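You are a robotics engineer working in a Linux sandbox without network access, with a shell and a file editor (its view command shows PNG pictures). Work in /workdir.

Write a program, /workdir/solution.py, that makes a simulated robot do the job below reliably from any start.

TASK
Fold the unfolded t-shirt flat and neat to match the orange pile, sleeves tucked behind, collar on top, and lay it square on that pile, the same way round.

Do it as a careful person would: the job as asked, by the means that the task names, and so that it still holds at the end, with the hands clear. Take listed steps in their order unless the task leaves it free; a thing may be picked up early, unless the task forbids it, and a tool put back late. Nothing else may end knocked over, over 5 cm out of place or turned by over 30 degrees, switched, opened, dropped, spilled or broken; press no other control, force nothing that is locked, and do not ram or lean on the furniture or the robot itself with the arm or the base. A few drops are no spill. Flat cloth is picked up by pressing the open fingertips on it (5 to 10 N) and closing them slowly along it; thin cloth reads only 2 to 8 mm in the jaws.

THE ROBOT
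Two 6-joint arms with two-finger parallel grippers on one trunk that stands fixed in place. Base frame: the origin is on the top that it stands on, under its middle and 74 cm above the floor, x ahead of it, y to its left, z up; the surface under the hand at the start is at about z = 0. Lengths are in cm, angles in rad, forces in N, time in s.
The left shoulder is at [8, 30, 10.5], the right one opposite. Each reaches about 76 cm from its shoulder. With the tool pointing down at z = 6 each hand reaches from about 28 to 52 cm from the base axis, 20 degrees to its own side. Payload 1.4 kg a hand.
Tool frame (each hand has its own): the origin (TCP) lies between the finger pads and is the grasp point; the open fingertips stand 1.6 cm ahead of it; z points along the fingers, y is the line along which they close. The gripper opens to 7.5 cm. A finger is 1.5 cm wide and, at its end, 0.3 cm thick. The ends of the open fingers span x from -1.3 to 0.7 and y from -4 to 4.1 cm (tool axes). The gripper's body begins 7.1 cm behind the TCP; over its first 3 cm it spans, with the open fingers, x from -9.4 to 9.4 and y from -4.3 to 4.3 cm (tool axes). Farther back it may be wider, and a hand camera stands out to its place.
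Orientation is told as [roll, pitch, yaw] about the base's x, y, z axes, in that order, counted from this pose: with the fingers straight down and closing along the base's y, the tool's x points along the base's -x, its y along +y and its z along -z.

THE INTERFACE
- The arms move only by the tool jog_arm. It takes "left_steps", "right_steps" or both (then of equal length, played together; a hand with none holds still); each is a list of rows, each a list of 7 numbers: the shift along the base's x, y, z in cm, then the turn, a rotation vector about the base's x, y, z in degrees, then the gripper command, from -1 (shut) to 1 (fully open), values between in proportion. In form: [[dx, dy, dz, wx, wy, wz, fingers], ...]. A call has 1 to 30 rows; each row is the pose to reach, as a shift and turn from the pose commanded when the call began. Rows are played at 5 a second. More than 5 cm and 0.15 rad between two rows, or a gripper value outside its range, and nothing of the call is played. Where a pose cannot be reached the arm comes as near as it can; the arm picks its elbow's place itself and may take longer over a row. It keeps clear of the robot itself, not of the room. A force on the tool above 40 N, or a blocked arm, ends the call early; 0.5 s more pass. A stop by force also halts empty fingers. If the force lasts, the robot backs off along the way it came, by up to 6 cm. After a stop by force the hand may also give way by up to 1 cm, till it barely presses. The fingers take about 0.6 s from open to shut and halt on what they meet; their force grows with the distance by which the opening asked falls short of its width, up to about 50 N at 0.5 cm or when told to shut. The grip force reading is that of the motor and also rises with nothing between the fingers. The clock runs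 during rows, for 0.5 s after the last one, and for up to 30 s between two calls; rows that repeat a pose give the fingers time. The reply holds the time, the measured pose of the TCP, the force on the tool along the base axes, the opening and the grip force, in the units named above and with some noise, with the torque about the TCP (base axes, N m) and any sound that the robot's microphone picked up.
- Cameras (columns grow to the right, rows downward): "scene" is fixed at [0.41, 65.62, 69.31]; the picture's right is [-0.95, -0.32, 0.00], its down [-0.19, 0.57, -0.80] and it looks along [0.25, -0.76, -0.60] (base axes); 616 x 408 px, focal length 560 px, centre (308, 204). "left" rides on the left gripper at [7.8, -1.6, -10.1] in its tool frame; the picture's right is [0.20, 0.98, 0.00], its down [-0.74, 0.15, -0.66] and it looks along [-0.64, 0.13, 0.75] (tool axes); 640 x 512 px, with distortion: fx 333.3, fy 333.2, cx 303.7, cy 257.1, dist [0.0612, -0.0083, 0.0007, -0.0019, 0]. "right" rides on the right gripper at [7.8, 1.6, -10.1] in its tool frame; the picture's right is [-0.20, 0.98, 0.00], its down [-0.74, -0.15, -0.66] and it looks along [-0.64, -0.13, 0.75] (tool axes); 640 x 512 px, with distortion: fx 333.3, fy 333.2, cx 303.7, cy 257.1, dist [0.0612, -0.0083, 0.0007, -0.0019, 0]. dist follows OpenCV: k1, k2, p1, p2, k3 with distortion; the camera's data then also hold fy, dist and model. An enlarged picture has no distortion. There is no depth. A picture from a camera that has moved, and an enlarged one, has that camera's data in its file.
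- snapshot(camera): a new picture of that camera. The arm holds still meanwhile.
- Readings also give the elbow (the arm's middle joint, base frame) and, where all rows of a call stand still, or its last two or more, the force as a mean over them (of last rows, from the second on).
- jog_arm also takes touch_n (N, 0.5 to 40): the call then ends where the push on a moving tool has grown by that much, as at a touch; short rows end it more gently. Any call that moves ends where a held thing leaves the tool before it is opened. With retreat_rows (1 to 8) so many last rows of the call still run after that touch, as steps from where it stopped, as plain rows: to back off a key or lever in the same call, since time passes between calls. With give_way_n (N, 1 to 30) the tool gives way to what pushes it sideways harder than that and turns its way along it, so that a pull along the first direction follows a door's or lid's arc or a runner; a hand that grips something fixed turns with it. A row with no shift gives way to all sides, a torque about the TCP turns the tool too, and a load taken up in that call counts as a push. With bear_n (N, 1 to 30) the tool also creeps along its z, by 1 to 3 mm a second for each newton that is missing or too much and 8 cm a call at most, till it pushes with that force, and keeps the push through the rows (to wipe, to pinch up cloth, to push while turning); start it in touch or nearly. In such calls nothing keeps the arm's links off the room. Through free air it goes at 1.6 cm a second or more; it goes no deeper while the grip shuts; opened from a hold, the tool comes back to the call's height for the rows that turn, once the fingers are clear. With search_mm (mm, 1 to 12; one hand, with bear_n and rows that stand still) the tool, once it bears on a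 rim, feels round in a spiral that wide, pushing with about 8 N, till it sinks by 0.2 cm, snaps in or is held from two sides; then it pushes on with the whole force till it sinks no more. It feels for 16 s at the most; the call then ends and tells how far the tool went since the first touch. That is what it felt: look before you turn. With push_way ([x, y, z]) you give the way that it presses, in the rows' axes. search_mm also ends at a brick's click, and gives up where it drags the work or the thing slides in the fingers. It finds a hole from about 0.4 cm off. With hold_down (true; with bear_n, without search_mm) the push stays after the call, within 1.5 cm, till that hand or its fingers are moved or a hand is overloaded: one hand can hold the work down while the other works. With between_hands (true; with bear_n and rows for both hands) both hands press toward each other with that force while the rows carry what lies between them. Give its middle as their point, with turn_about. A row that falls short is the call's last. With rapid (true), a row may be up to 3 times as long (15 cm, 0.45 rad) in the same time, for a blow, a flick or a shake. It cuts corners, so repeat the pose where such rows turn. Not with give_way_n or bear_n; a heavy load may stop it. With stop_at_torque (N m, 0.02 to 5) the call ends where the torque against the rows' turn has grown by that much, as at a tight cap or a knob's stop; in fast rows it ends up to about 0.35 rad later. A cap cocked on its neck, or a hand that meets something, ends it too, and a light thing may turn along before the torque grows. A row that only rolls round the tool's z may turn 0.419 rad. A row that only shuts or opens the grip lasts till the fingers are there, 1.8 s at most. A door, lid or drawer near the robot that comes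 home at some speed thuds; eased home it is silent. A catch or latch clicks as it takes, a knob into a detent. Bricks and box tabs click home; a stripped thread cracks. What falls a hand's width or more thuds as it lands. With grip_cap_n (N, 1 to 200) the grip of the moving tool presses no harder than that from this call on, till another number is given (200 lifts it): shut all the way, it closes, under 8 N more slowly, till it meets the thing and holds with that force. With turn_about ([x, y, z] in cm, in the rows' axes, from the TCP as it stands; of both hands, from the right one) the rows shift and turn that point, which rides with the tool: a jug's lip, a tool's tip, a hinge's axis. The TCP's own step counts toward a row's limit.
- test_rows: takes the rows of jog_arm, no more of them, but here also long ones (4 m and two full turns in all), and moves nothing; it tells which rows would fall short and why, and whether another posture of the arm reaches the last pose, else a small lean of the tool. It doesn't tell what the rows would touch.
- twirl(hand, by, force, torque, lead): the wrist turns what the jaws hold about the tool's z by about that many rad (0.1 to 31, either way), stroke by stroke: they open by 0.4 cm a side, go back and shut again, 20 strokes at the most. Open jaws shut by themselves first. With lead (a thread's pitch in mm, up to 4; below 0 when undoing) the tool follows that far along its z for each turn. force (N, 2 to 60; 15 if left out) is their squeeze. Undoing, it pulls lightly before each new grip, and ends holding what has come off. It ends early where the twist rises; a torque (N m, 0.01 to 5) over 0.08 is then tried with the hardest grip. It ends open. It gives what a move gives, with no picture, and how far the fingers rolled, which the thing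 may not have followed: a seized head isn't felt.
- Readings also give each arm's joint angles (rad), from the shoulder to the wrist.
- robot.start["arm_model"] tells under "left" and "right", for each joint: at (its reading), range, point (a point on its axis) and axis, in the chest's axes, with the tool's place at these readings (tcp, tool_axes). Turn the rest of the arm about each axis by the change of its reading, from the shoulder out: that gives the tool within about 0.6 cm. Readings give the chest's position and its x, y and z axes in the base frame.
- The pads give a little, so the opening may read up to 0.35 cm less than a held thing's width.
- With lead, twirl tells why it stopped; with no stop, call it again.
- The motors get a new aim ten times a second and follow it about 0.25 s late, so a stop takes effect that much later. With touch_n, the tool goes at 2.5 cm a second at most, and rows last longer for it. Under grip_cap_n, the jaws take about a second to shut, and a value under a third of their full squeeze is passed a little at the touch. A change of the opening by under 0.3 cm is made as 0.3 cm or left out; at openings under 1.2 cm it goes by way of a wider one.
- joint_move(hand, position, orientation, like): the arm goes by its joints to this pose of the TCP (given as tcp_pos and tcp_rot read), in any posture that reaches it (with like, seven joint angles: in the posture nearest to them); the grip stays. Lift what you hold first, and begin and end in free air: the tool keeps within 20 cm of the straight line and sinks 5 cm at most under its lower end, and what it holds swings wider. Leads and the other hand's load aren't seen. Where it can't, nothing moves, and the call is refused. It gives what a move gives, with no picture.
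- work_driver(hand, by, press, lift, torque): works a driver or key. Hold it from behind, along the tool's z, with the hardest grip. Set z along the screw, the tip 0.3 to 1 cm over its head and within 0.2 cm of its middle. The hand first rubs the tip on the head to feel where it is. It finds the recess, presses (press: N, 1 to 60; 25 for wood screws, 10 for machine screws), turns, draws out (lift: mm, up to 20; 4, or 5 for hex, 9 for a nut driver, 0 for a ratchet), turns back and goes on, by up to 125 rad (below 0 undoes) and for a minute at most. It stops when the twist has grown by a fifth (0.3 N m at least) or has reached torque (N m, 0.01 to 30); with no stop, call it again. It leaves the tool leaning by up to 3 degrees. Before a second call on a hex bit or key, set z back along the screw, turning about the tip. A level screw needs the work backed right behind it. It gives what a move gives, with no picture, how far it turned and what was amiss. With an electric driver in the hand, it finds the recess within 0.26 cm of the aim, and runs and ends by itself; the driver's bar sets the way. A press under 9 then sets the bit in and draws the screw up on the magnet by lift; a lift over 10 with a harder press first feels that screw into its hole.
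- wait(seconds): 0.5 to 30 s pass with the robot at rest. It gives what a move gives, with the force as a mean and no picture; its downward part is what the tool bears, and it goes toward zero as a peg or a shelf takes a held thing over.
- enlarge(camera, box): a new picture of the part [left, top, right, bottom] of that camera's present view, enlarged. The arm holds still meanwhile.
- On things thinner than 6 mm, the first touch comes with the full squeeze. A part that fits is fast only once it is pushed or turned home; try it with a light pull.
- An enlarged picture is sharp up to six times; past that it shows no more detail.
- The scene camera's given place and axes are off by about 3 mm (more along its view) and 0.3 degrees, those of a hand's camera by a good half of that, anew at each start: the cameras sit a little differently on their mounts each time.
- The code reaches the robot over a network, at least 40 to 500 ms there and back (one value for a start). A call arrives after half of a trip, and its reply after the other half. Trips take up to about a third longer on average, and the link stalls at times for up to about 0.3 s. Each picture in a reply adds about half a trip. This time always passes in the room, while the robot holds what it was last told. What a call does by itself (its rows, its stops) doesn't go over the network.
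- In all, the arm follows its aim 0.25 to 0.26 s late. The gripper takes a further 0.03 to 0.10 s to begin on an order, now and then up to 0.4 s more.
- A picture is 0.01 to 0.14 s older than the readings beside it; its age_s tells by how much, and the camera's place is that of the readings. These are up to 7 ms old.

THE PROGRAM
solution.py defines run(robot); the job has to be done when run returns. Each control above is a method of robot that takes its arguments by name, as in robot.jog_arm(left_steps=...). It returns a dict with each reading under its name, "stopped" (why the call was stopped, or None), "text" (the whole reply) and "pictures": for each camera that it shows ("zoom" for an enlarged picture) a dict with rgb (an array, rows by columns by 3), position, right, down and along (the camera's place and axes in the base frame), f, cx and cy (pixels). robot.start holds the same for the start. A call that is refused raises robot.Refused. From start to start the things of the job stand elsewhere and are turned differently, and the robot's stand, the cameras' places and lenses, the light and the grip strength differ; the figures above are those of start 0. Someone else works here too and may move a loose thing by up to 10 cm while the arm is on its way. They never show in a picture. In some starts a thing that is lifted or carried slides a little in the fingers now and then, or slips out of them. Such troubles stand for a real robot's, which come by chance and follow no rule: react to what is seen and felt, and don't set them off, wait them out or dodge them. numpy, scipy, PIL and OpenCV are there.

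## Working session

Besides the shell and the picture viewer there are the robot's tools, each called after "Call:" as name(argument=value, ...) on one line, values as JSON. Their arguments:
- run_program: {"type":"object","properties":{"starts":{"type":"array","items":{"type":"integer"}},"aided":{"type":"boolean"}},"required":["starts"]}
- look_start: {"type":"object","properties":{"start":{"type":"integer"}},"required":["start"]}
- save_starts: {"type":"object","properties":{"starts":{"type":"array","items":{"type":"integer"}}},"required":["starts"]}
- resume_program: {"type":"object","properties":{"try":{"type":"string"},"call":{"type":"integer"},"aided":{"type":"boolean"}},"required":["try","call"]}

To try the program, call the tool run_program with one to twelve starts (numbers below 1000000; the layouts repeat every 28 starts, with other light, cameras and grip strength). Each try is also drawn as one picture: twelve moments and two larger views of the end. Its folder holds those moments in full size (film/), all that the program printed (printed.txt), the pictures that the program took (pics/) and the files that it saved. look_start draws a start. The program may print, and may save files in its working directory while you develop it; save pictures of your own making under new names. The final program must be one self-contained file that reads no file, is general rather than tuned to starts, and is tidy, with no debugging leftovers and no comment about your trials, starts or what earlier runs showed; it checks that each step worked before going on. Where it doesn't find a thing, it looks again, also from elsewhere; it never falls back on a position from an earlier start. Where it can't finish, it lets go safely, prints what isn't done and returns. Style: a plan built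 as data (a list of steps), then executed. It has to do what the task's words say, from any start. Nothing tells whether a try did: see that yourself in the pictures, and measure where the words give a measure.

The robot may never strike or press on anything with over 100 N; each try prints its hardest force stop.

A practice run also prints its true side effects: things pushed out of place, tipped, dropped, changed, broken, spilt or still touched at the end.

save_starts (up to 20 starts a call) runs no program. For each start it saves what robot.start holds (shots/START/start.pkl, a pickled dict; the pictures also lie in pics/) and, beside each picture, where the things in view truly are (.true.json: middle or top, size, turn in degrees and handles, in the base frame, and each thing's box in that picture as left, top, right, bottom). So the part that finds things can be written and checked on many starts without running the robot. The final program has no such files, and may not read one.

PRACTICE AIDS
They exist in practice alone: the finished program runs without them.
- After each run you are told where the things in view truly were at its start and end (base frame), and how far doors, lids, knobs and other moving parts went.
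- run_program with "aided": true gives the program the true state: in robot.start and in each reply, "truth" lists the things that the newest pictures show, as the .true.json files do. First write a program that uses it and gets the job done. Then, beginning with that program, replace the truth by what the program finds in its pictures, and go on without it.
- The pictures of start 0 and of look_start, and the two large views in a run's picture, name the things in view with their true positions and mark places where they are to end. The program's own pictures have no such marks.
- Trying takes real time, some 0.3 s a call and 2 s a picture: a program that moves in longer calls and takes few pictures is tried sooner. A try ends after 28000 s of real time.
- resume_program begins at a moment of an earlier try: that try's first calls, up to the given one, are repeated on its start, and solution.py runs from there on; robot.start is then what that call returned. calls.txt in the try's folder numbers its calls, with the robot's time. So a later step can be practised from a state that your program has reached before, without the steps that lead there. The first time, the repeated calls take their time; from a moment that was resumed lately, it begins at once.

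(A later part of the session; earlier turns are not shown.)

View /tmp/m.png

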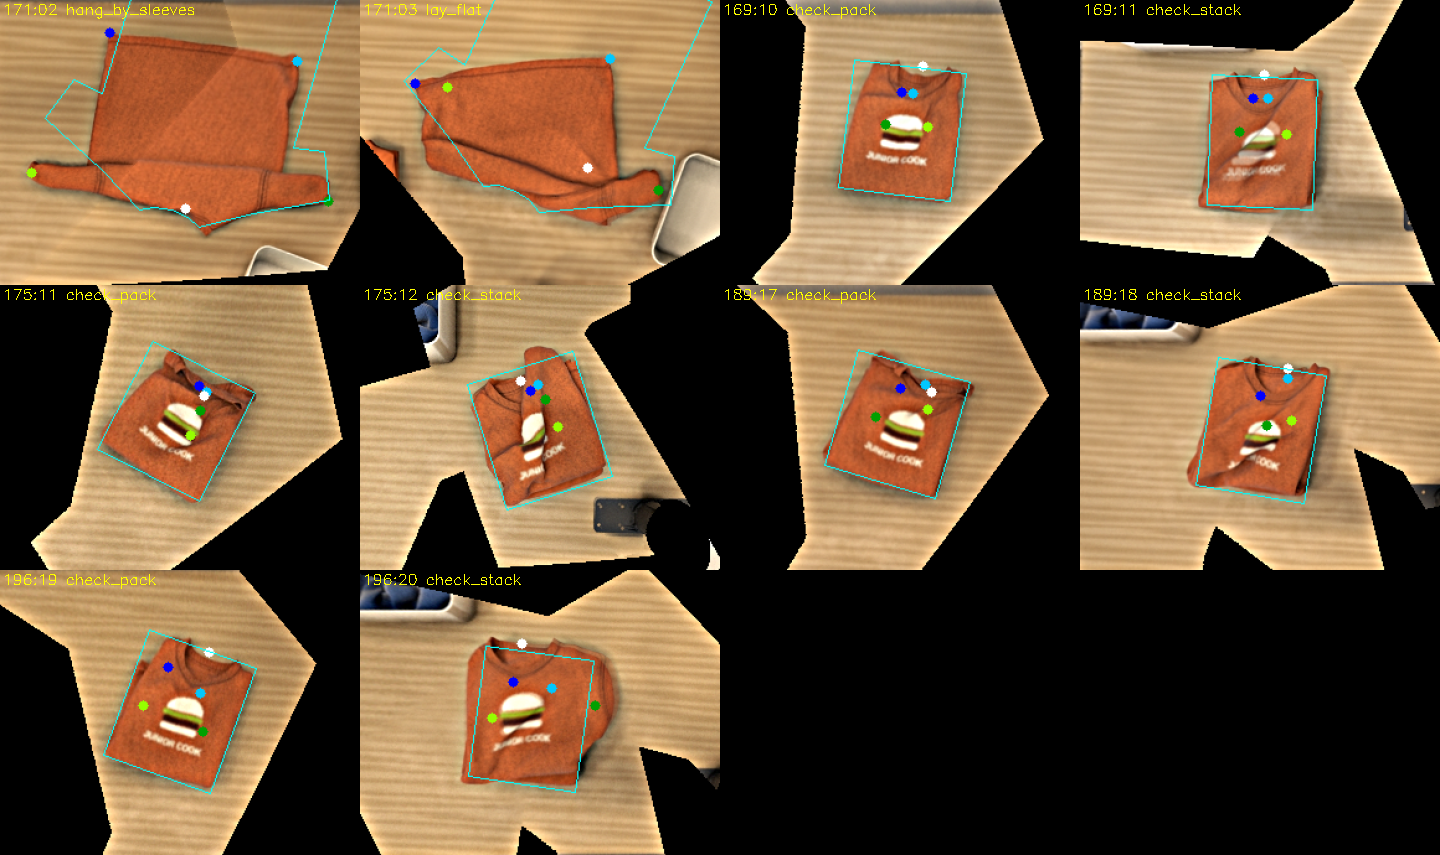

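```bash
cd /workdir && wc -l src/*.py && cat src/g_plan.py && cat src/f_job.py
```

```text
  140 src/a_kin.py
  269 src/b_arms.py
  250 src/c_view.py
  197 src/d_table.py
  102 src/e_shirt.py
  350 src/f_job.py
   53 src/g_plan.py
   90 src/x_dev.py
 1451 total


# ------------------------------------------------------------------------------------------------ the plan

Step = namedtuple("Step", "name action arguments back_to remedy", defaults=((), "draw it out", None))

PLAN = [
    Step("survey the table", Job.survey, back_to="survey the table"),
    Step("take the shirt out of the tub", Job.take_out, back_to="take the shirt out of the tub", remedy=Job.take_back),
    Step("draw it out", Job.draw_out, back_to="take the shirt out of the tub", remedy=Job.take_back),
    Step("spread it by its ends", Job.spread),
    Step("hang it by its sleeves", Job.hang_by_sleeves),
    Step("lay it flat, face down", Job.lay_flat),
    Step("fold the left side in", Job.fold_hem, (1,)),
    Step("fold the left sleeve in", Job.fold_sleeve, (1, False)),
    Step("fold the right side in", Job.fold_hem, (-1,)),
    Step("fold the right sleeve in", Job.fold_sleeve, (-1, True)),
    Step("check that the sides are straight", Job.check_strip),
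    Step("fold it in half", Job.fold_in_half),
    Step("find the pile", Job.find_pile, back_to="find the pile"),
    Step("check that it is neat", Job.check_pack),
    Step("lay it on the pile", Job.stack, remedy=Job.take_back),
    Step("check that it lies square on the pile", Job.check_stack, remedy=Job.take_back),
]
MOST_SETBACKS, LATEST = 25, 3600.0


def attempt(job, name, action, *arguments):
    """Does one action. If it fails, tells why and lets go of what the hands hold."""
    try:
        action(job, *arguments)
        return True
    except (Trouble, job.arms.robot.Refused, ValueError, IndexError) as trouble:
        print(f"{job.arms.last['time']:.0f} s, {name}: {trouble}")
        job.arms.release()
        return False


def run(robot):
    job, names = Job(robot), [step.name for step in PLAN]
    index = setbacks = 0
    while index < len(PLAN):
        step = PLAN[index]
        if attempt(job, step.name, step.action, *step.arguments):
            index += 1
            continue
        setbacks += 1
        if setbacks > MOST_SETBACKS or job.arms.last["time"] > LATEST:
            print("Not done:", "; ".join(names[index:]))
            return
        if step.remedy:
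            attempt(job, "take it back", step.remedy)
        index = names.index(step.back_to)


# ------------------------------------------------------------------------------------------------ the job

WIDTH = 17.4                                # to which the sides are folded in; the last fold spreads them again
BIAS = 0.4                                  # how far to the left of the collar the middle of that width lies
CUFF, SKIRT = 15.0, 37.0                    # how far below the collar the sleeves and the sides are taken to fold them in
NAPE = 7.0                                  # about how far from the middle the collar end is taken
BITE = 4.2                                  # the opening for that: enough to catch the folded-in shoulders too
SHEAR = 1.0                                 # how far the lower half stays behind when the folded shirt is drawn leftward
CORNER = 52.0                               # the bearing along which the corner of the fold is pinched
LEAD = np.array([-0.8, 0.1])                # how far that corner is drawn past its place, as it gathers in the fingers
CROSSING = 17.5                             # its height over the pile: lower, the pile is dragged along; higher, it curls
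PACK_HEIGHT = 2.5
PATIENCE = 2400.0                           # after that many seconds, a fold is no longer undone for small flaws


# The course, as (ahead, height), for a shirt that hangs by its sleeves. The hands draw back so that the collar lies out
# ahead of them, and then on again to pull out the pleat that this makes.
COLLAR_FIRST = [(26, 33), (17, 23), (8, 11.5), (11, 7), (12, 3), (0, 2.5)]


def slope(drop):
    """The course, as (ahead, height), on which cloth that hangs so far down comes to lie flat."""
    return [(drop * (1 - t), drop + 2 - (drop - 0.5) * t ** 1.2) for t in np.linspace(0, 1, 5)]


def failed(**checks):
    return " and ".join(name for name, good in checks.items() if not good)


class Job:
    """The steps of the job. Each looks whether it has worked, and raises Trouble if not."""

    def __init__(self, robot):
        self.arms = Arms(robot)
        self.table = Table(self.arms)
        self.where = self.shirt = self.sleeves = self.flat = self.pack = None
        self.held_at, self.trailed, self.grasps, self.missed = FOOT[LEFT][:2], False, 0, []

    def require(self, good, passable, trouble):
        if not (good or passable and self.arms.last["time"] > PATIENCE):
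            raise Trouble(trouble)

    def look(self, z=0.6, near=None):
        """Finds the shirt where it was left, or anywhere on the table. If it is nowhere, it may be on the pile."""
        for guess in (self.where, Box((38, 20), 0, (60, 110)).cells()):
            with suppress(Trouble):
                self.shirt = Shirt(*self.table.find_shirt(guess, z), near)
                self.where = grown(self.shirt.mask, 2.0)
                return self.shirt
        self.held_at = self.table.pile.outside(self.arms.rng.uniform(-5, 5, 2))
        raise Trouble("the shirt is not in sight")

    def survey(self):
        self.where = length(GRID - self.table.survey()) < 15

    def find_pile(self):
        self.table.find_pile()

    def take_out(self):
        """Takes the shirt from the tub, reaching a little deeper each time, unless it lies on the table already."""
        arms = self.arms
        cells = GRID[self.look(6.0).mask]
        if np.mean(sample(self.table.clearance, cells) > 3.5) > 0.2:
            return
        middle, z = cells.mean(0), max(5.0 - 1.2 * self.grasps, 2.5)
        self.grasps += 1
        with arms.heedless():
            arms.hover({LEFT: arms.grasp_plan(LEFT, at(middle, z), 90 + bearing(middle - FOOT[LEFT][:2]))[2]}, 6.5, 10.0)
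            arms.open([LEFT], 0)
            arms.shift([LEFT], UP * 12)
        if not arms.holds(LEFT):
            raise Trouble("the grasp caught nothing")
        self.trail(40.0)

    def trail(self, lift=20.0):
        """Lifts the shirt with the left hand and lays it out in a line, lowest point first."""
        arms = self.arms
        line = self.table.place([(s, t) for s in range(0, 56, 5) for t in (-9, 9)],
                                [([RIGHT], (3, 0), 56), ([LEFT], (-3, 0), 58), ([LEFT], (53, 0), 56)], range(75, 106, 5))
        start, bend, end = line.outside([(-5, 0), (15, 0), (54, 0)])
        foot, here = FOOT[LEFT][:2], arms.tip(LEFT)[:2]
        midway = (here + start) / 2 - foot
        up = [at(here, lift), at(foot + midway * max(1, 32 / length(midway)), (lift + DIAGONAL) / 2), at(start, DIAGONAL + 1)]
        down = [at(bend, DIAGONAL - 10), at(end, 2.5)]
        self.held_at, self.trailed = end, True
        arms.carry([{LEFT: arms.swung(LEFT, p)} for p in up], 20.0, hold=3, stiff=LOOSE)
        self.where = Box(line.outside((27, 0)), line.heading, (62, 26)).cells()
        arms.carry([{LEFT: arms.swung(LEFT, p)} for p in down], 18.0, stiff=LOOSE)
        arms.let_go([LEFT], gap=4.5)

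    def ends(self):
        """The end of the trailed shirt that hung lowest, and the other one."""
        lowest = self.shirt.farthest(self.held_at)
        return lowest, self.shirt.farthest(lowest)

    def next_hold(self):
        """Where to take the shirt next. An open one comes to lie face down if taken by the sleeve that is then left."""
        shirt, edge = self.shirt, self.shirt.edge
        point = self.ends()[0]
        if shirt.is_open and not self.trailed:
            point = shirt.frame.outside(SLEEVE * [1, -1 if shirt.face_up else 1])
        edge = edge[(sample(self.table.clearance, edge) > 3.5) & (length(edge - FOOT[LEFT][:2]) < 61)]
        for near in edge[np.argsort(length(edge - point))][::10]:
            place, close = shirt.tip(near)
            untried = all(length(place - missed) > 4 for missed in self.missed)
            if untried and self.arms.grasp_plan(LEFT, at(place, 1.2), close)[1] < 0.7:
                return place, close
        raise Trouble("no edge of the shirt lies clear on the table")

    def draw_out(self):
        """Hangs the shirt from its lowest point until it lies stretched from a sleeve to the hem or the other sleeve."""
        by_a_sleeve = self.look().is_open or length(np.subtract(*self.ends())) < 35
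        for enough in (42.8 if by_a_sleeve else 44.5, 44.5, 44.5, 43):
            hold = self.next_hold()
            self.missed.append(hold[0])
            self.arms.pinch({LEFT: hold}, 4.0)
            self.missed.clear()
            self.trail()
            self.look()
            if length(np.subtract(*self.ends())) > enough:
                return
        self.held_at = np.array([self.arms.rng.choice([-200, 200]), 20])
        raise Trouble("the shirt stays bunched")

    def lay(self, frame, width, course):
        """Lifts the edge that both hands hold, stretches it, and lays the shirt out by a course of (ahead, height)."""
        arms = self.arms
        (left, _), (right, _) = poses = [arms.pose(h) for h in HANDS]
        now, was = (left + right)[:2] / 2, bearing(left - right)
        turn = wrap(frame.heading + 90 - was, 180)

        def key(middle, z, done=1.0):
            across = unit(was + done * turn) * width / 2
            return {h: (at(middle + SIDE[h] * across, z), turned(R, UP, done * turn)) for h, (_, R) in zip(HANDS, poses)}

        start, top, stiff = frame.outside((course[0][0], 0)), course[0][1], HINGED if width < 35 else LOOSE
        up = [key(now, 8, 0), key((2 * now + start) / 3, (top - 2) * 0.6, 0.5), key((now + 2 * start) / 3, top + 4),
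              key(start, top)]
        arms.carry(up, 18.0, hold=3, stiff=stiff)
        arms.carry([key(frame.outside((ahead, 0)), z) for ahead, z in course[1:]], 15.0, stiff=stiff)
        self.held_at, self.trailed = frame.outside((-100, 0)), False
        arms.let_go(HANDS, gap=4.0)
        arms.park(RIGHT)

    def take_ends(self, ends):
        """Pinches two ends of the shirt, and tells how far apart they are."""
        spots = {h: self.shirt.tip(p) for h, p in zip((RIGHT, LEFT), sorted(ends, key=lambda p: p[1]))}
        if sample(self.table.clearance, np.array([place for place, _ in spots.values()])).min() < 3.5:
            raise Trouble("an end of the shirt does not lie clear on the table")
        self.arms.pinch(spots, 4.0)
        return length(spots[LEFT][0] - spots[RIGHT][0])

    def spread(self):
        """Lays the shirt down by its ends. Notes its sleeves if the hem and the shoulders still lie on each other."""
        frame = self.table.place([(0, -27), (0, 0), (0, 27), (15, -18), (15, 18), (29, -12), (29, 0), (29, 12)],
                                 [([RIGHT], (1, 24), 56), ([LEFT], (1, 24), 60), ([LEFT], (1, -24), 56),
                                  ([LEFT], (28, -8), 56), ([RIGHT], (28, 8), 56)], range(165, 196, 5))
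        width = self.take_ends(self.ends())
        self.where = Box(frame.outside((13, 0)), frame.heading, (38, 58)).cells()
        self.lay(frame, width, slope(30.0))
        shirt, self.sleeves = self.look(), None
        if area(shirt.mask & Box(frame.outside((21, 0)), frame.heading, (2, 60)).cells()) > 2 * 29.5 and not shirt.is_open:
            self.sleeves = [shirt.farthest(frame.outside((30, 100 * side))) for side in (1, -1)]
        elif not shirt.is_open:
            self.held_at = frame.outside((-100, 60 if area(shirt.view.print & shirt.mask) > 4 else -60))
            raise Trouble("the shirt did not fall open")
        elif shirt.face_up:
            raise Trouble("the shirt lies face up")
        elif area(shirt.mask) < 872:
            self.sleeves = shirt.cuffs()

    def hang_by_sleeves(self):
        """If the hem and the shoulders lie on each other, lets them fall apart and lays the shirt down collar first."""
        if not self.sleeves:
            return
        frame = self.table.place([(s, t * side) for s, t in ((-12, 5), (-6, 16), (0, 24), (26, 16)) for side in (1, -1)],
                                 [([RIGHT], (26, -23), 69), ([LEFT], (26, 23), 69), ([RIGHT], (12, -23), 61),
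                                  ([RIGHT], (0, -23), 58), ([LEFT], (0, 23), 58),
                                  ([RIGHT], (-5, -14.5), 58), ([LEFT], (-5, 14.5), 58)], range(-35, 16, 5))
        width = self.take_ends(self.sleeves)
        self.where = Box(frame.outside((8, 0)), frame.heading, (44, 56)).cells()
        self.lay(frame, width, COLLAR_FIRST)
        shirt = self.look(near=Box(frame.outside((-10, 0)), frame.heading, (0, 0)))
        if shirt.face_up or min(shirt.neck) < 0.4:
            raise Trouble("the collar end does not lie open and face down")

    def lay_flat(self):
        """Holds the shirt up by its shoulders and lays it face down, with the collar toward the robot."""
        frame = self.table.place(np.concatenate([part[0].reshape(-1, 2)[::3] for part in (NECK, SLEEVES, SIDES, HEM)]),
                                 [([RIGHT], (2, -NAPE), 58), ([LEFT], (2, NAPE), 58), ([LEFT], SHOULDER, 58),
                                  ([RIGHT], SHOULDER * [1, -1], 60), ([RIGHT], (LENGTH, -SHOULDER[1]), 70),
                                  ([RIGHT], (30, -NAPE), 67), ([LEFT], (SKIRT, 15), 58), (HANDS, (SKIRT, -15), 58)],
                                 range(-35, 16, 5))
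        held = SHOULDER[0] + INSET
        for passes in range(4):
            places = {h: SHOULDER * [1, SIDE[h]] if passes else self.shirt.bare_shoulder(SIDE[h]) for h in HANDS}
            self.arms.pinch({h: (*self.shirt.grip(p, 0, 1.4), (frame.outside(p), frame.heading))
                             for h, p in places.items()}, 3.2)
            width = max(length(self.arms.tip(LEFT) - self.arms.tip(RIGHT)), length(places[LEFT] - places[RIGHT]) - 0.7)
            middle = (held, (places[LEFT] + places[RIGHT])[1] / 2)
            self.where = grown(filled(frame.outside(PATTERN)), 2.0)
            self.lay(Box(frame.outside(middle), frame.heading, (0, 0)), width + 0.8, slope(LENGTH - held))
            shirt = self.look(near=frame)
            if shirt.face_up or area(shirt.mask) < 1150 or min(shirt.neck) < 0.55 or min(shirt.shoulders) < 0.45:
                raise Trouble("the shirt does not lie open and face down")
            self.flat = shirt.frame
            body = filled(shirt.frame.outside(PATTERN)) & (shirt.frame.inside(GRID)[..., 0] > 19)
            missing, sleeve = area(body & ~grown(shirt.mask, 2.0)), np.abs(shirt.span(CUFF - 2)).min()
            if shirt.is_flat and missing < 12 and sleeve > 17.3:
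                return
        self.require(False, shirt.is_open and missing < 40, "the shirt does not lie flat")

    def flip(self, side, level, travel, ahead, rise, height):
        """Pinches a side's edge at a level of the shirt, turns it over like a page, and lets go of it farther in."""
        arms, frame = self.arms, self.shirt.frame
        held = edge = max(side * self.shirt.span(level))
        while held > edge - 5 and sample(self.table.clearance, frame.outside([(level, side * (held - INSET))])) < 4.5:
            held -= 0.3
        start, end = frame.outside([(level, side * (held - INSET)), (level + ahead, side * (2 * edge - travel - held + INSET))])
        way = bearing(end - start)
        h = min(HANDS, key=lambda h: max(length(p - FOOT[h][:2]) for p in (start, end)) + 8 * (h == RIGHT))
        if h == RIGHT:
            arms.park(LEFT)
        arms.pinch({h: (start, way)}, 3.0)
        R, keys = arms.pose(h)[1], []
        for angle in np.linspace(0, np.pi, 7)[1:]:
            t = (1 - np.cos(angle)) / 2
            z = 0.5 + (height - 0.5) * t + rise * length(end - start) / 2 * np.sin(angle)
            keys.append({h: (at(start + t * (end - start), z), turned(R, at(unit(way + 90), 0), 40 * t))})
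        arms.carry(keys, 10.0, hold=1)
        arms.open([h], 3.5)
        tip, R = arms.pose(h)
        arms.carry([{h: (tip + at(unit(way) * ahead, up), R)} for ahead, up in ((2, 2), (3, 8))])
        if h == RIGHT:
            arms.park(RIGHT)
        shirt = self.look(near=frame)
        shirt.frame = Box(shirt.frame.middle, self.flat.heading, (0, 0))
        return max(side * shirt.span(level))

    def fold_hem(self, side):
        """Folds the lower part of one side onto the back. A flap of less than 6 cm would spring open again."""
        fold = WIDTH / 2 + side * BIAS
        for _ in range(2):
            edge = max(side * self.shirt.span(SKIRT))
            if self.flip(side, SKIRT, 2 * np.clip(edge - fold, 6.3, 8.0), 0.0, 0.8, 1.8) < fold + 3:
                return
        raise Trouble("the side does not stay folded in")

    def fold_sleeve(self, side, last):
        """Folds a sleeve onto the back, allowing for what is crumpled of it; the last one to the shirt's width."""
        far, edge = np.sort(side * self.shirt.span(CUFF))
        fold = WIDTH / 2 + side * BIAS
        fold += last * np.clip(far + WIDTH - fold, -1, 1)
        lies_free = sample(self.table.clearance, self.shirt.frame.outside([(CUFF, side * edge)]))[0] > 3
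        travel = 2 * (edge - fold) + 0.5 + 0.8 * np.clip(22 - edge, 0, 4) * lies_free
        if self.flip(side, CUFF, travel, -1.8, 0.6, 2.0 + 0.8 * last) > fold + 3:
            raise Trouble("the sleeve did not stay folded in")

    def check_strip(self):
        spans = np.array([self.shirt.span(level) for level in range(7, 38, 3)])
        widths, bend = spans[:, 1] - spans[:, 0], np.abs(spans.mean(1) - spans.mean()).max()
        self.require(widths.max() < WIDTH + 3 and widths[:6].mean() > WIDTH - 1.7 and bend < 2.0,
                     widths.max() < WIDTH + 5, "the folded sides are not straight")

    def hem_ahead(self, strip):
        """How far along the strip its hem lies, as the hands see it while they hold the collar above it."""
        steps, ends, slants = np.arange(26, 48, CELL), [], []
        lines = strip.outside(np.stack(np.broadcast_arrays(steps, np.arange(-7, 7.5)[:, None]), -1))
        for p in map(self.table.snapshot, HANDS):
            orange, wood, clear = (sample(m, lines) > 0.5 for m in p.from_above(p.orange, p.wood, p.clear, z=0.8))
            for line, edge in zip(lines, (orange & clear)[:, :-8] & ~orange[:, 1:-7] & (wood & clear)[:, 8:]):
                if edge.any():
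                    ends.append(steps[np.flatnonzero(edge)[-1]])
                    slants.append(length(line[np.flatnonzero(edge)[-1]] - p.eye[:2]) / p.eye[2])
        return float(np.median(np.array(ends)[np.argsort(slants)[:15]])) if len(ends) > 2 else None

    def fold_in_half(self):
        """Carries the collar end over to the hem with both hands. Lifting it draws the hem nearer."""
        arms, shirt = self.arms, self.shirt
        box = Box.around(shirt.mask, shirt.frame.heading)
        strip = shirt.frame = Box(box.outside((box.inside(shirt.frame.middle)[0], 0)), box.heading, (0, 0))
        right, left = shirt.span(6.0)
        across = {h: (left + right) / 2 + SIDE[h] * max((left - right) / 2 - 1.5, 6.8) for h in HANDS}
        held = np.mean([shirt.span(t, 1)[0] for t in across.values()]) + BITE / 2
        arms.pinch({h: (strip.outside((held, across[h])), strip.heading) for h in HANDS}, BITE)
        was = {h: arms.pose(h)[1] for h in HANDS}

        def key(ahead, z, aside=-SHEAR):
            return {h: (at(strip.outside((ahead, across[h] + 0.3 * SIDE[h] + aside)), z), was[h]) for h in HANDS}

        arms.carry([key(held + s, z, 0.0) for s, z in ((0, 3), (2, 12), (5, 20), (16, 17))], 10.0, 2, HINGED)
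        end = (self.hem_ahead(strip) or shirt.span(0, 1)[1] - 5.5) - held + 2.8
        arms.carry([key(end - 10, 13), key(end - 2.5, 7), key(end, 2.5)], 8.0, hold=1, stiff=HINGED)
        arms.open(HANDS, 3.0)
        arms.carry([key(end + 4.5, 3), key(end + 4, 12)], 10.0, stiff=HINGED)
        arms.park(RIGHT)
        self.pack = Box(strip.outside((end + held - 7, 0)), strip.heading, (22, WIDTH))

    def check_pack(self):
        view, mask = self.table.find_stack(self.pack, PACK_HEIGHT, self.table.pile.cells(3.0))
        self.pack, self.where = Pack(view, mask, self.pack.heading), grown(mask, 2.0)
        pack, larger = self.pack, self.pack.size - self.table.pile.size
        flaws = failed(size=(larger > (-2.2, -1.2)).all() and larger.max() < 2.3, shape=pack.fill > 0.86 and pack.jut < 2.0,
                       print=abs(pack.emblem[1] + SHEAR) < 2.0 and pack.collar_end > 10.0)
        self.require(not flaws, pack.jut < 3.0, f"the folded shirt is wrong in its {flaws}")

    def stack(self):
        """Draws the folded shirt onto the pile by a corner of its fold, on a curve along which it swings into line."""
        arms, pack, pile = self.arms, self.pack, self.table.pile
        corner, turn = (pack.size / 2 - 2.3) * [-1, 1], wrap(pile.heading + 1.5 - pack.heading)
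        start, goal = pack.outside(corner), pile.outside(corner + LEAD)
        self.held_at = start
        arms.pinch({LEFT: (start, pack.heading + CORNER, (goal, pile.heading + CORNER))}, 4.5, 0.5)
        R, bend, keys = arms.pose(LEFT)[1], pile.outside((13.7, -0.42 * pile.inside(start)[0])), []
        for t in np.linspace(0, 1, 16)[1:]:
            point = (1 - t) ** 3 * start + 3 * t * (1 - t) * bend + t ** 3 * goal
            off_pile = length(np.maximum(np.abs(pile.inside(point)) - pile.size / 2, 0))
            z = min(np.interp(off_pile, [1, 15], [CROSSING, 3]), 6 + 1.6 * length(goal - point))
            keys.append({LEFT: (at(point, z), turned(R, UP, turn * min(1, 2 * t)))})
        try:
            arms.carry(keys, 12.0, hold=1)
        finally:
            self.held_at = arms.tip(LEFT)[:2]
        arms.spread_out([LEFT], 5.2)

    def check_stack(self):
        """Measures the outline of shirt and pile together: how far the shirt overhangs, and how much it leaves bare."""
        pack, pile = self.pack, self.table.pile
        both = Pack(*self.table.find_stack(pile, PILE_HEIGHT + 1.3), pile.heading)
        self.held_at = both.middle
        overhangs = np.abs(np.percentile(pile.inside(both.edge), [6, 94], axis=0)) - pile.size / 2
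        bare = max(both.fold_end - pack.fold_end, both.size[1] - pack.size[1], 0)
        flaws = failed(size=(both.size - pile.size < (3.0, 2.6)).all(), shape=both.fill > 0.89 and both.jut < 1.9,
                       collar=(both if overhangs[1, 0] > 0.3 else pack).collar_end > 10.8, print=abs(both.emblem[1]) < 2.1,
                       place=max(overhangs.max(), bare) < 2.4, turn=abs(wrap(both.heading - pile.heading)) < 5.4)
        self.require(not flaws, True, f"the shirt on the pile is wrong in its {flaws}")
        print(f"The shirt lies on the pile of {pile.size[0]:.1f} by {pile.size[1]:.1f} cm. It overhangs by "
              f"{overhangs.max():.1f} cm and leaves {bare:.1f} cm bare at most.")
        if flaws:
            print(f"Not done: the shirt on the pile is still wrong in its {flaws}")

    def take_back(self):
        """Takes the shirt off the pile again, if that is where it was left."""
        pile = self.table.pile
        if (np.abs(pile.inside(self.held_at)) < pile.size / 2 + 4).all():
            self.arms.pinch({LEFT: (self.held_at, 90 + bearing(self.held_at - FOOT[LEFT][:2]))}, 4.5, PILE_HEIGHT + 0.5)
            self.trail(45.0)
            self.table.find_pile()
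```

```bash
cd /workdir && cat src/a_kin.py src/b_arms.py
```

```text
"""Folds the crumpled t-shirt and lays it on the orange pile."""
from collections import namedtuple
from contextlib import contextmanager, suppress
from functools import cached_property

import cv2
import numpy as np
from scipy.ndimage import binary_fill_holes, map_coordinates
from scipy.optimize import least_squares
from scipy.spatial import cKDTree
from scipy.spatial.transform import Rotation as Rot


class Trouble(Exception):
    """A step did not work."""


def unit(deg):
    return np.array([np.cos(np.radians(deg)), np.sin(np.radians(deg))])


def bearing(v):
    return float(np.degrees(np.arctan2(v[1], v[0])))


def wrap(deg, period=360.0):
    return (deg + period / 2) % period - period / 2


def length(v):
    return np.linalg.norm(v, axis=-1)


def at(xy, z):
    return np.array([xy[0], xy[1], z], float)


def spun(points, deg):
    c, s = unit(deg)
    return np.asarray(points, float) @ np.array([[c, s], [-s, c]])


def axes(close, point=(0.0, 0.0, -1.0)):
    """Tool axes with the fingers along `point`, closing as nearly as may be along the bearing `close`."""
    z = np.asarray(point, float) / length(point)
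    y = at(unit(close), 0)
    y = y - z * (y @ z)
    y /= length(y)
    return np.c_[np.cross(y, z), y, z]


def turned(R, about, deg):
    return Rot.from_rotvec(np.asarray(about, float) * deg, degrees=True).as_matrix() @ R


# ------------------------------------------------------------------------------------------------ the arms

LEFT, RIGHT = "left", "right"
HANDS = (LEFT, RIGHT)
OTHER = {LEFT: RIGHT, RIGHT: LEFT}
SIDE = {LEFT: 1.0, RIGHT: -1.0}
FOOT = {h: np.array([6.0, 30.0 * SIDE[h], 10.5]) for h in HANDS}
UP = np.array([0.0, 0.0, 1.0])
DOWN = np.diag([-1.0, 1.0, -1.0])
LINKS, CRANK = np.array([26.4, 25.22, 7.4]), 0.24
TIP = np.array([4.4, 0.0, 18.23])           # the finger tips from the wrist, in tool axes
TIP_AHEAD = 1.6                             # the finger tips from the TCP
ERRORS = 12                                 # how many errors of an arm are calibrated
Q_LO = np.array([-2.51, -1.49, 0.16, -1.42, -1.47, -1.99])     # the joints' ranges, less a margin
Q_HI = np.array([2.51, 2.01, 2.93, 1.42, 1.47, 1.99])
# Balls (x, y, z, radius) that fill the left hand, from the finger tips in tool axes; the right one is its mirror image.
HAND_BALLS = np.array([[-4.4, 0, -18.2, 3.6], [-4.4, 0, -13.5, 3.4], [-7.5, 3, -9.5, 2.6], [-7.5, -3, -9.5, 2.6],
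                       [-2, 3, -9.2, 2.6], [-2, -3, -9.2, 2.6], [4, -0.8, -12.2, 1.6], [8.5, -1.7, -12.3, 2.1],
                       [-1.2, 2.6, -6.2, 2.0], [-1.2, -2.6, -6.2, 2.0], [-0.6, 2.0, -3.3, 1.4], [-0.6, -2.0, -3.3, 1.4],
                       [-0.3, 1.6, -0.9, 0.9], [-0.3, -1.6, -0.9, 0.9]])
RADII = np.r_[4.5, 4.0, 4.0, 5.0, 5.0, 4.0, 4.0, 4.0, 3.9, HAND_BALLS[:, 3]]
WRIST = len(RADII) - len(HAND_BALLS)
IS_FINGER = np.arange(len(RADII)) >= len(RADII) - 6


def wrist_axes(W):
    """Tool axes in the arm's own plane for rows of (pitch, roll, spin)."""
    return Rot.from_euler("YXZ", W).as_matrix() @ DOWN


class Arm:
    """One arm's kinematics. `error` holds by how much its six joints are misread, and shifts of its hand and foot."""

    def __init__(self, h):
        self.h, self.foot, self.error = h, FOOT[h], np.zeros(ERRORS)

    def chain(self, Q):
        """Shoulder, elbow and both wrist joints; the slopes of the links; the turn of the arm's plane."""
        slope = np.c_[Q[:, 1], Q[:, 1] + Q[:, 2] - CRANK, Q[:, 1:4].sum(1)]
        plane = Rot.from_euler("z", Q[:, :1]).as_matrix()
        out = plane[:, None, :, 0]
        limbs = (np.sin(slope)[..., None] * out + np.cos(slope)[..., None] * UP) * LINKS[:, None]
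        return self.foot + np.cumsum(np.concatenate([2 * out, limbs], 1), 1), slope, plane

    def pose(self, Q, error=None):
        """The true finger tips and tool axes for joint readings, or for rows of readings or of errors."""
        error = self.error if error is None else error
        true = Q + error[..., :6]
        rows = np.atleast_2d(true)
        joints, slope, plane = self.chain(rows)
        R = plane @ wrist_axes(np.c_[slope[:, 2] - np.pi, rows[:, 4:]])
        tip = joints[:, 3] + R @ TIP + (plane @ error[..., 6:9, None])[..., 0] + error[..., 9:]
        return (tip, R) if true.ndim == 2 else (tip[0], R[0])

    def read_pose(self, Q):
        return self.pose(Q, np.zeros(ERRORS))

    def balls(self, Q):
        """The middles of balls that fill the arm and its hand, for rows of joint readings."""
        Q = np.atleast_2d(Q)
        joints, slope, plane = self.chain(Q + self.error[:6])
        shoulder, elbow, fore, wrist = joints.transpose(1, 0, 2)
        toward = lambda angle: np.sin(angle)[:, None] * plane[:, :, 0] + np.cos(angle)[:, None] * UP
        crank = elbow + 6.0 * toward(slope[:, 1] - 1.33)
        arm = [shoulder, (2 * shoulder + elbow) / 3, (shoulder + 2 * elbow) / 3, elbow, (2 * crank + elbow) / 3,
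               (2 * crank + fore) / 3, (crank + 2 * fore) / 3, fore, wrist + 6.0 * toward(slope[:, 2] - np.pi / 2)]
        tip, R = self.pose(Q)
        hand = tip[:, None] + (HAND_BALLS[:, :3] * [1, SIDE[self.h], 1]) @ R.transpose(0, 2, 1)
        return np.concatenate([np.stack(arm, 1), hand], 1)

    def joints_for(self, tip, W):
        """Joint readings that put the finger tips at `tip` for rows of wrist angles, and by how much they fall short."""
        offset = wrist_axes(W) @ TIP + self.error[6:9]
        d = tip - self.foot - self.error[9:]
        far = np.hypot(d[0], d[1])
        aside = np.arcsin(np.clip(offset[:, 1] / far, -1, 1))
        last = W[:, 0] + np.pi
        r = far * np.cos(aside) - offset[:, 0] - 2.0 - LINKS[2] * np.sin(last)
        z = d[2] - offset[:, 2] - LINKS[2] * np.cos(last)
        c = np.clip((r * r + z * z - LINKS[0] ** 2 - LINKS[1] ** 2) / (2 * LINKS[0] * LINKS[1]), -1, 1)
        bend = np.arccos(c)
        lift = np.arctan2(r, z) - np.arctan2(LINKS[1] * np.sin(bend), LINKS[0] + LINKS[1] * c)
        Q = np.c_[np.arctan2(d[1], d[0]) - aside, lift, bend + CRANK, last - lift - bend - CRANK, W[:, 1:]]
        short = np.maximum(0, np.hypot(r, z) + 0.6 - LINKS[0] - LINKS[1]) + np.maximum(0, np.abs(offset[:, 1]) + 1 - far)
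        return Q - self.error[:6], short


# How much it matters that a hand keeps its x, y and z axes: one from which cloth hangs may spin, or hinge along an edge.
FIRM, LOOSE, HINGED = (0.0, 1.0, 1.0), (0.0, 0.05, 1.0), (2.0, 0.0, 0.3)


class Arms:
    """Plans and plays the moves of both arms, clear of each other and of the room."""

    def __init__(self, robot):
        self.robot, self.last = robot, robot.start
        self.arm = {h: Arm(h) for h in HANDS}
        self.gap = {h: 7.5 for h in HANDS}
        self.walls = (70.0, -44.0)           # largest x, smallest y
        self.room = None                     # tells how far points are from the things that stand on the table
        self.rng = np.random.default_rng(0)

    def joints(self, h):
        j = self.last[h + "_joint angles"]
        return np.array([-SIDE[h] * j[0], j[1], j[3], j[4], SIDE[h] * (j[5] - np.pi / 2), SIDE[h] * j[6]])

    def pose(self, h):
        return self.arm[h].pose(self.joints(h))

    def tip(self, h):
        return self.pose(h)[0]

    def balls(self, h, q=None):
        return self.arm[h].balls(self.joints(h) if q is None else q)[0]

    def holds(self, h):
        return self.gap[h] == 0 and self.last[h + "_finger_gap"] > 0.1

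    def crowding(self, balls, others):
        """By how many cm, summed, each row of balls comes too near the room or the other arm."""
        x, y, z = balls[:, 1:].transpose(2, 0, 1)
        r = RADII[1:]
        short = np.maximum(0, r + 1.2 - z) * ~IS_FINGER[1:] + np.maximum(0, x + r + 1 - self.walls[0])
        short += np.maximum(0, self.walls[1] + r + 1 - y) + np.maximum(0, r + 7 - np.hypot(np.maximum(x, 0), y))
        if self.room:
            air = self.room(balls[:, 1:]) - r + IS_FINGER[1:] * 0.8
            short += 0.3 * np.maximum(0, 2.5 - air) + 2 * np.maximum(0, 1.0 - air)
        own = length(balls[:, WRIST:, None] - balls[:, None, :3]) - RADII[WRIST:, None] - RADII[:3]
        apart = length(balls[:, :, None] - others) - RADII[:, None] - RADII
        return short.sum(1) + np.maximum(0, 1.0 - own.min((1, 2))) + 2 * np.maximum(0, 3.0 - apart.min((1, 2)))

    def solve(self, h, tip, want, others=None, near=None, level=False, stiff=FIRM):
        """Joint angles that bring the finger tips to `tip` with axes like `want`; also their cost and their fault."""
        arm, others = self.arm[h], self.balls(OTHER[h]) if others is None else others
        if near is None:
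            best = Rot.from_matrix(turned(want, UP, -bearing(tip - arm.foot)) @ DOWN).as_euler("YXZ")
        else:
            true = near + arm.error[:6]
            best = np.r_[true[1:4].sum() - np.pi, true[4:]]
        for spread in (0.6, 0.4, 0.2, 0.1, 0.04, 0.015) if near is None else (0.2, 0.1, 0.04, 0.015):
            W = best + np.r_[np.zeros((1, 3)), self.rng.standard_normal((140, 3)) * spread]
            W[:, 1:] = np.clip(W[:, 1:] - arm.error[4:6], Q_LO[4:], Q_HI[4:]) + arm.error[4:6]
            Q, fault = arm.joints_for(tip, W)
            fault += 20 * np.maximum(0, np.maximum(Q_LO - Q, Q - Q_HI)).sum(1)
            balls, R = arm.balls(Q), arm.pose(Q)[1]
            fault += self.crowding(balls, others)
            # A nearly straight elbow, or a wrist right above the shoulder, is hard to steer.
            cost = tip[2] / 15 * np.maximum(0, 0.8 - Q[:, 2]) ** 2
            cost += 0.03 * np.maximum(0, 7 - length(balls[:, WRIST, :2] - arm.foot[:2])) ** 2
            cost += fault + (1 - (R * want).sum(1)) @ stiff
            if level:
                cost += 60 * R[:, 2, 1] ** 2
            if near is not None:
                cost += 0.1 * ((Q - near) ** 2).sum(1)
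            i = int(np.argmin(cost))
            best = W[i]
        return np.clip(Q[i], Q_LO - 0.02, Q_HI + 0.02), cost[i], fault[i]

    def jog(self, rows, **options):
        steps = {h + "_steps": np.array(r, float).tolist() for h, r in rows.items()}
        self.last = self.robot.jog_arm(**steps, **options)

    def rows(self, h, Q):
        """Rows for jog_arm from where the hand is through the joint angles Q, each within the allowed step."""
        tip0, R0 = self.arm[h].read_pose(self.joints(h))
        shift, turn, rows = np.zeros(3), Rot.identity(), []
        for tip, R in zip(*self.arm[h].read_pose(Q)):
            step = tip - tip0 - TIP_AHEAD * (R[:, 2] - R0[:, 2]) - shift
            shift = shift + step * min(1, 4.9 / max(length(step), 1e-9))
            step = (Rot.from_matrix(R @ R0.T) * turn.inv()).as_rotvec()
            turn = Rot.from_rotvec(step * min(1, 0.148 / max(length(step), 1e-9))) * turn
            rows.append([*shift, *turn.as_rotvec(degrees=True), self.gap[h] / 3.75 - 1])
        return rows

    def play(self, paths, speed, hold=0, **options):
        """Moves through rows of joint angles, cut into even steps, at `speed` cm/s at most. False if it was stopped."""
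        ways = {h: np.vstack([self.joints(h), Q]) for h, Q in paths.items()}
        n = len(next(iter(ways.values())))
        along = lambda Q, t: np.stack([np.interp(t, np.arange(n), q) for q in Q.T], 1)
        fine = np.linspace(0, n - 1, 12 * (n - 1) + 1)
        need = np.full(len(fine) - 1, 1e-6)
        for h, Q in ways.items():
            tip, R = self.arm[h].pose(along(Q, fine))
            turn = Rot.from_matrix(R[1:] @ R[:-1].transpose(0, 2, 1)).magnitude()
            need = np.maximum(need, np.maximum(length(np.diff(tip, axis=0)) * 5 / speed, turn / 0.135))
        clock = np.r_[0, np.cumsum(need)]
        times = np.interp(np.linspace(0, clock[-1], int(np.ceil(clock[-1])) + 1)[1:], clock, fine)
        times = np.r_[times, times[-1:].repeat(hold)]
        for part in np.array_split(times, int(np.ceil(len(times) / 30))):
            self.jog({h: self.rows(h, along(Q, part)) for h, Q in ways.items()}, **options)
            if self.last["stopped"]:
                return False
        return True

    def route(self, keys, start=None, stiff=FIRM):
        """Joint angles along straight lines through keys {hand: (tip, axes)}, and the worst fault on the way."""
        q = {h: self.joints(h) for h in HANDS} | (start or {})
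        was = {h: self.arm[h].pose(q[h]) for h in keys[0]}
        paths, worst = {h: [] for h in was}, 0.0
        for key in keys:
            spin = {h: Rot.from_matrix(key[h][1] @ was[h][1].T).as_rotvec() for h in was}
            n = int(max(max(length(key[h][0] - was[h][0]) / 6, length(spin[h]) / 0.4) for h in was)) + 1
            for t in np.arange(1, n + 1) / n:
                for h, (tip, R) in was.items():
                    want = Rot.from_rotvec(spin[h] * t).as_matrix() @ R
                    q[h], _, fault = self.solve(h, tip + t * (key[h][0] - tip), want,
                                                self.balls(OTHER[h], q[OTHER[h]]), q[h], stiff=stiff)
                    paths[h].append(q[h])
                worst = max(worst, fault)
            was = key
        return paths, worst

    def carry(self, keys, speed=15.0, hold=0, stiff=FIRM, **options):
        paths, worst = self.route(keys, stiff=stiff)
        if worst > 4.0:
            raise Trouble("a move would not keep clear")
        if not self.play(paths, speed, hold, **options):
            raise Trouble("a move was stopped: " + str(self.last["stopped"]))
        if any(length(self.tip(h) - self.arm[h].pose(Q[-1])[0]) > 4.0 for h, Q in paths.items()):
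            raise Trouble("a move fell short")

    def reach(self, h, goal, speed=24.0, hold=0):
        """Goes by the joints through free air, by way of one more posture where the direct way is not clear."""
        arm, start, others = self.arm[h], self.joints(h), self.balls(OTHER[h])
        ends = arm.pose(np.array([start, goal]))[0]
        t = np.linspace(0, 1, 9)[1:, None]
        vias = np.r_[np.zeros((1, 6)), self.rng.standard_normal((150, 6)) * [0.4, 0.4, 0.4, 0.4, 0.2, 0.1]]
        vias = np.clip((start + goal) / 2 + vias, Q_LO, Q_HI)
        costs = []
        for via in vias:
            Q = np.r_[start + t * (via - start), via + t * (goal - via)]
            tips = arm.pose(Q)[0]
            floor = np.minimum((ends[:, 2] - 1 + 0.7 * length(tips[:, None, :2] - ends[:, :2])).min(1), TRAVEL_HEIGHT)
            fault = (self.crowding(arm.balls(Q), others) + np.maximum(0, floor - tips[:, 2])).sum()
            costs.append(fault + 3 * (length(via - start) + length(goal - via)))
            if fault == 0 and len(costs) == 1:
                break
        if not self.play({h: [vias[int(np.argmin(costs))], goal]}, speed, hold):
            raise Trouble("the arm was stopped on its way")

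    def go(self, h, tip, close, point=(0.0, 0.0, -1.0), hold=0):
        options = [self.solve(h, np.asarray(tip, float), axes(c, point)) for c in (close, close + 180)]
        self.reach(h, min(options, key=lambda o: o[1])[0], hold=hold)

    def park(self, h):
        self.go(h, (32, 36 * SIDE[h], 22), 90)

    def open(self, hands, gap=3.0):
        self.gap.update({h: gap for h in hands})
        self.jog({h: [[0, 0, 0, 0, 0, 0, gap / 3.75 - 1]] for h in hands})

    def shift(self, hands, by, speed=15.0):
        self.carry([{h: (self.tip(h) + by, self.pose(h)[1]) for h in hands}], speed)

    def let_go(self, hands, up=9.0, gap=3.0):
        self.open(hands, gap)
        self.shift(hands, UP * up, 20.0)

    def release(self):
        """Sets down what the hands hold, opens them, and takes them up and apart, as far as that can be done."""
        holding = [h for h in HANDS if self.holds(h)]
        with self.heedless():
            with suppress(Trouble, self.robot.Refused):
                if holding:
                    self.shift(holding, UP * min(0, TUB_HEIGHT + 2 - min(self.tip(h)[2] for h in holding)))
            for h in HANDS:
                with suppress(Trouble, self.robot.Refused):
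                    self.open([h], 4.0)
                    if self.tip(h)[2] < TRAVEL_HEIGHT:
                        self.shift([h], UP * 9)
        with suppress(Trouble, self.robot.Refused):
            self.park(RIGHT)

    @contextmanager
    def heedless(self):
        """Lets the hands come as near to the things on the table as they are told."""
        room, self.room = self.room, None
        try:
            yield
        finally:
            self.room = room

    def grasp_plan(self, h, tip, close, later=None, others=None, point=-UP):
        """Cost, fault and posture of the best pinch that closes along `close` and can go on to a (place, bearing)."""
        options, spin = [], 0.0
        if later:
            spin = wrap(later[1] - close) - bearing(later[0] - FOOT[h][:2]) + bearing(tip - FOOT[h])
        for c in (close, close + 180):
            q, cost, fault = self.solve(h, tip, axes(c, point), others, level=True)
            options.append((cost + max(0, abs(q[5] + np.radians(spin)) - 1.7), fault, q))
        return min(options, key=lambda o: o[0])

    def pair_plan(self, spots):
        """Postures in which both hands pinch their (place, closing bearing) at once, leaning apart if they are close."""
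        across, plans = at(spots[LEFT][0] - spots[RIGHT][0], 0), []
        for lean in (0.5, 0.3, 0.1, 0.75) if length(across) < 20 else (0.0,):
            q, costs, faults, others = {}, {}, {}, np.full((len(RADII), 3), 500.0)
            for h in (RIGHT, LEFT, RIGHT):
                point = (lean if h == RIGHT else -0.5 * (lean > 0)) * across / length(across) - UP
                costs[h], faults[h], q[h] = self.grasp_plan(h, at(spots[h][0], 1.2), *spots[h][1:], others=others, point=point)
                others = self.balls(h, q[h])
            plans.append((sum(costs.values()) + (lean - 0.5) ** 2, max(faults.values()), q))
            if plans[-1][0] < 0.1:
                break
        return min(plans, key=lambda plan: plan[0])

    def hover(self, postures, gap, height=7.0):
        """Brings open hands down from above to these postures."""
        for h, q in postures.items():
            tip, R = self.arm[h].pose(q)
            self.gap[h] = gap
            self.reach(h, self.solve(h, tip + UP * height, R, near=q)[0])
        self.play({h: [q] for h, q in postures.items()}, 12.0, hold=1)

    def pinch(self, spots, gap=3.5, z=0.0):
        """Pinches cloth at spots {hand: (place, closing bearing)}, pressing on it as the fingers shut."""
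        if len(spots) == 2:
            _, fault, postures = self.pair_plan(spots)
        else:
            (h, spot), = spots.items()
            _, fault, q = self.grasp_plan(h, at(spot[0], z + 1.2), *spot[1:])
            postures = {h: q}
        if fault > 1.5:
            raise Trouble("the place to pinch is out of reach")
        for wider in (0.0, 0.8, 1.6):
            empty = {h: postures[h] for h in HANDS if h in postures and not self.holds(h)}
            self.hover(empty, gap + wider, 3.0 if wider else 7.0)
            self.press_and_shut(list(empty))
            if all(self.holds(h) for h in postures):
                return
            self.open([h for h in postures if not self.holds(h)], gap + wider)
        raise Trouble("the pinch caught nothing")

    def press_and_shut(self, hands, force=7.0):
        steps = [1.0] * 5 + [0.75, 0.5, 0.0]
        rows = {h: [[0, 0, 0, 0, 0, 0, self.gap[h] * s / 3.75 - 1] for s in steps] for h in hands}
        self.jog(rows, bear_n=force, push_way=[0, 0, -1])
        self.gap.update({h: 0 for h in hands})

    def spread_out(self, hands, gap, force=3.0):
        """Undoes a pinch: presses the cloth down, opens the fingers along it, and lifts them."""
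        self.jog({h: [[0, 0, 0, 0, 0, 0, g / 3.75 - 1] for g in [0] * 6 + [gap]] for h in hands},
                 bear_n=force, push_way=[0, 0, -1])
        self.gap.update({h: gap for h in hands})
        self.shift(hands, UP * 9, 12.0)

    def swung(self, h, tip):
        """The finger tips at `tip`, with the axes that the hand has there if its wrist stays as it is."""
        was, R = self.pose(h)
        return tip, turned(R, UP, bearing(tip - FOOT[h]) - bearing(was - FOOT[h]))


TUB_HEIGHT = 7.0
TRAVEL_HEIGHT = 12.0
```

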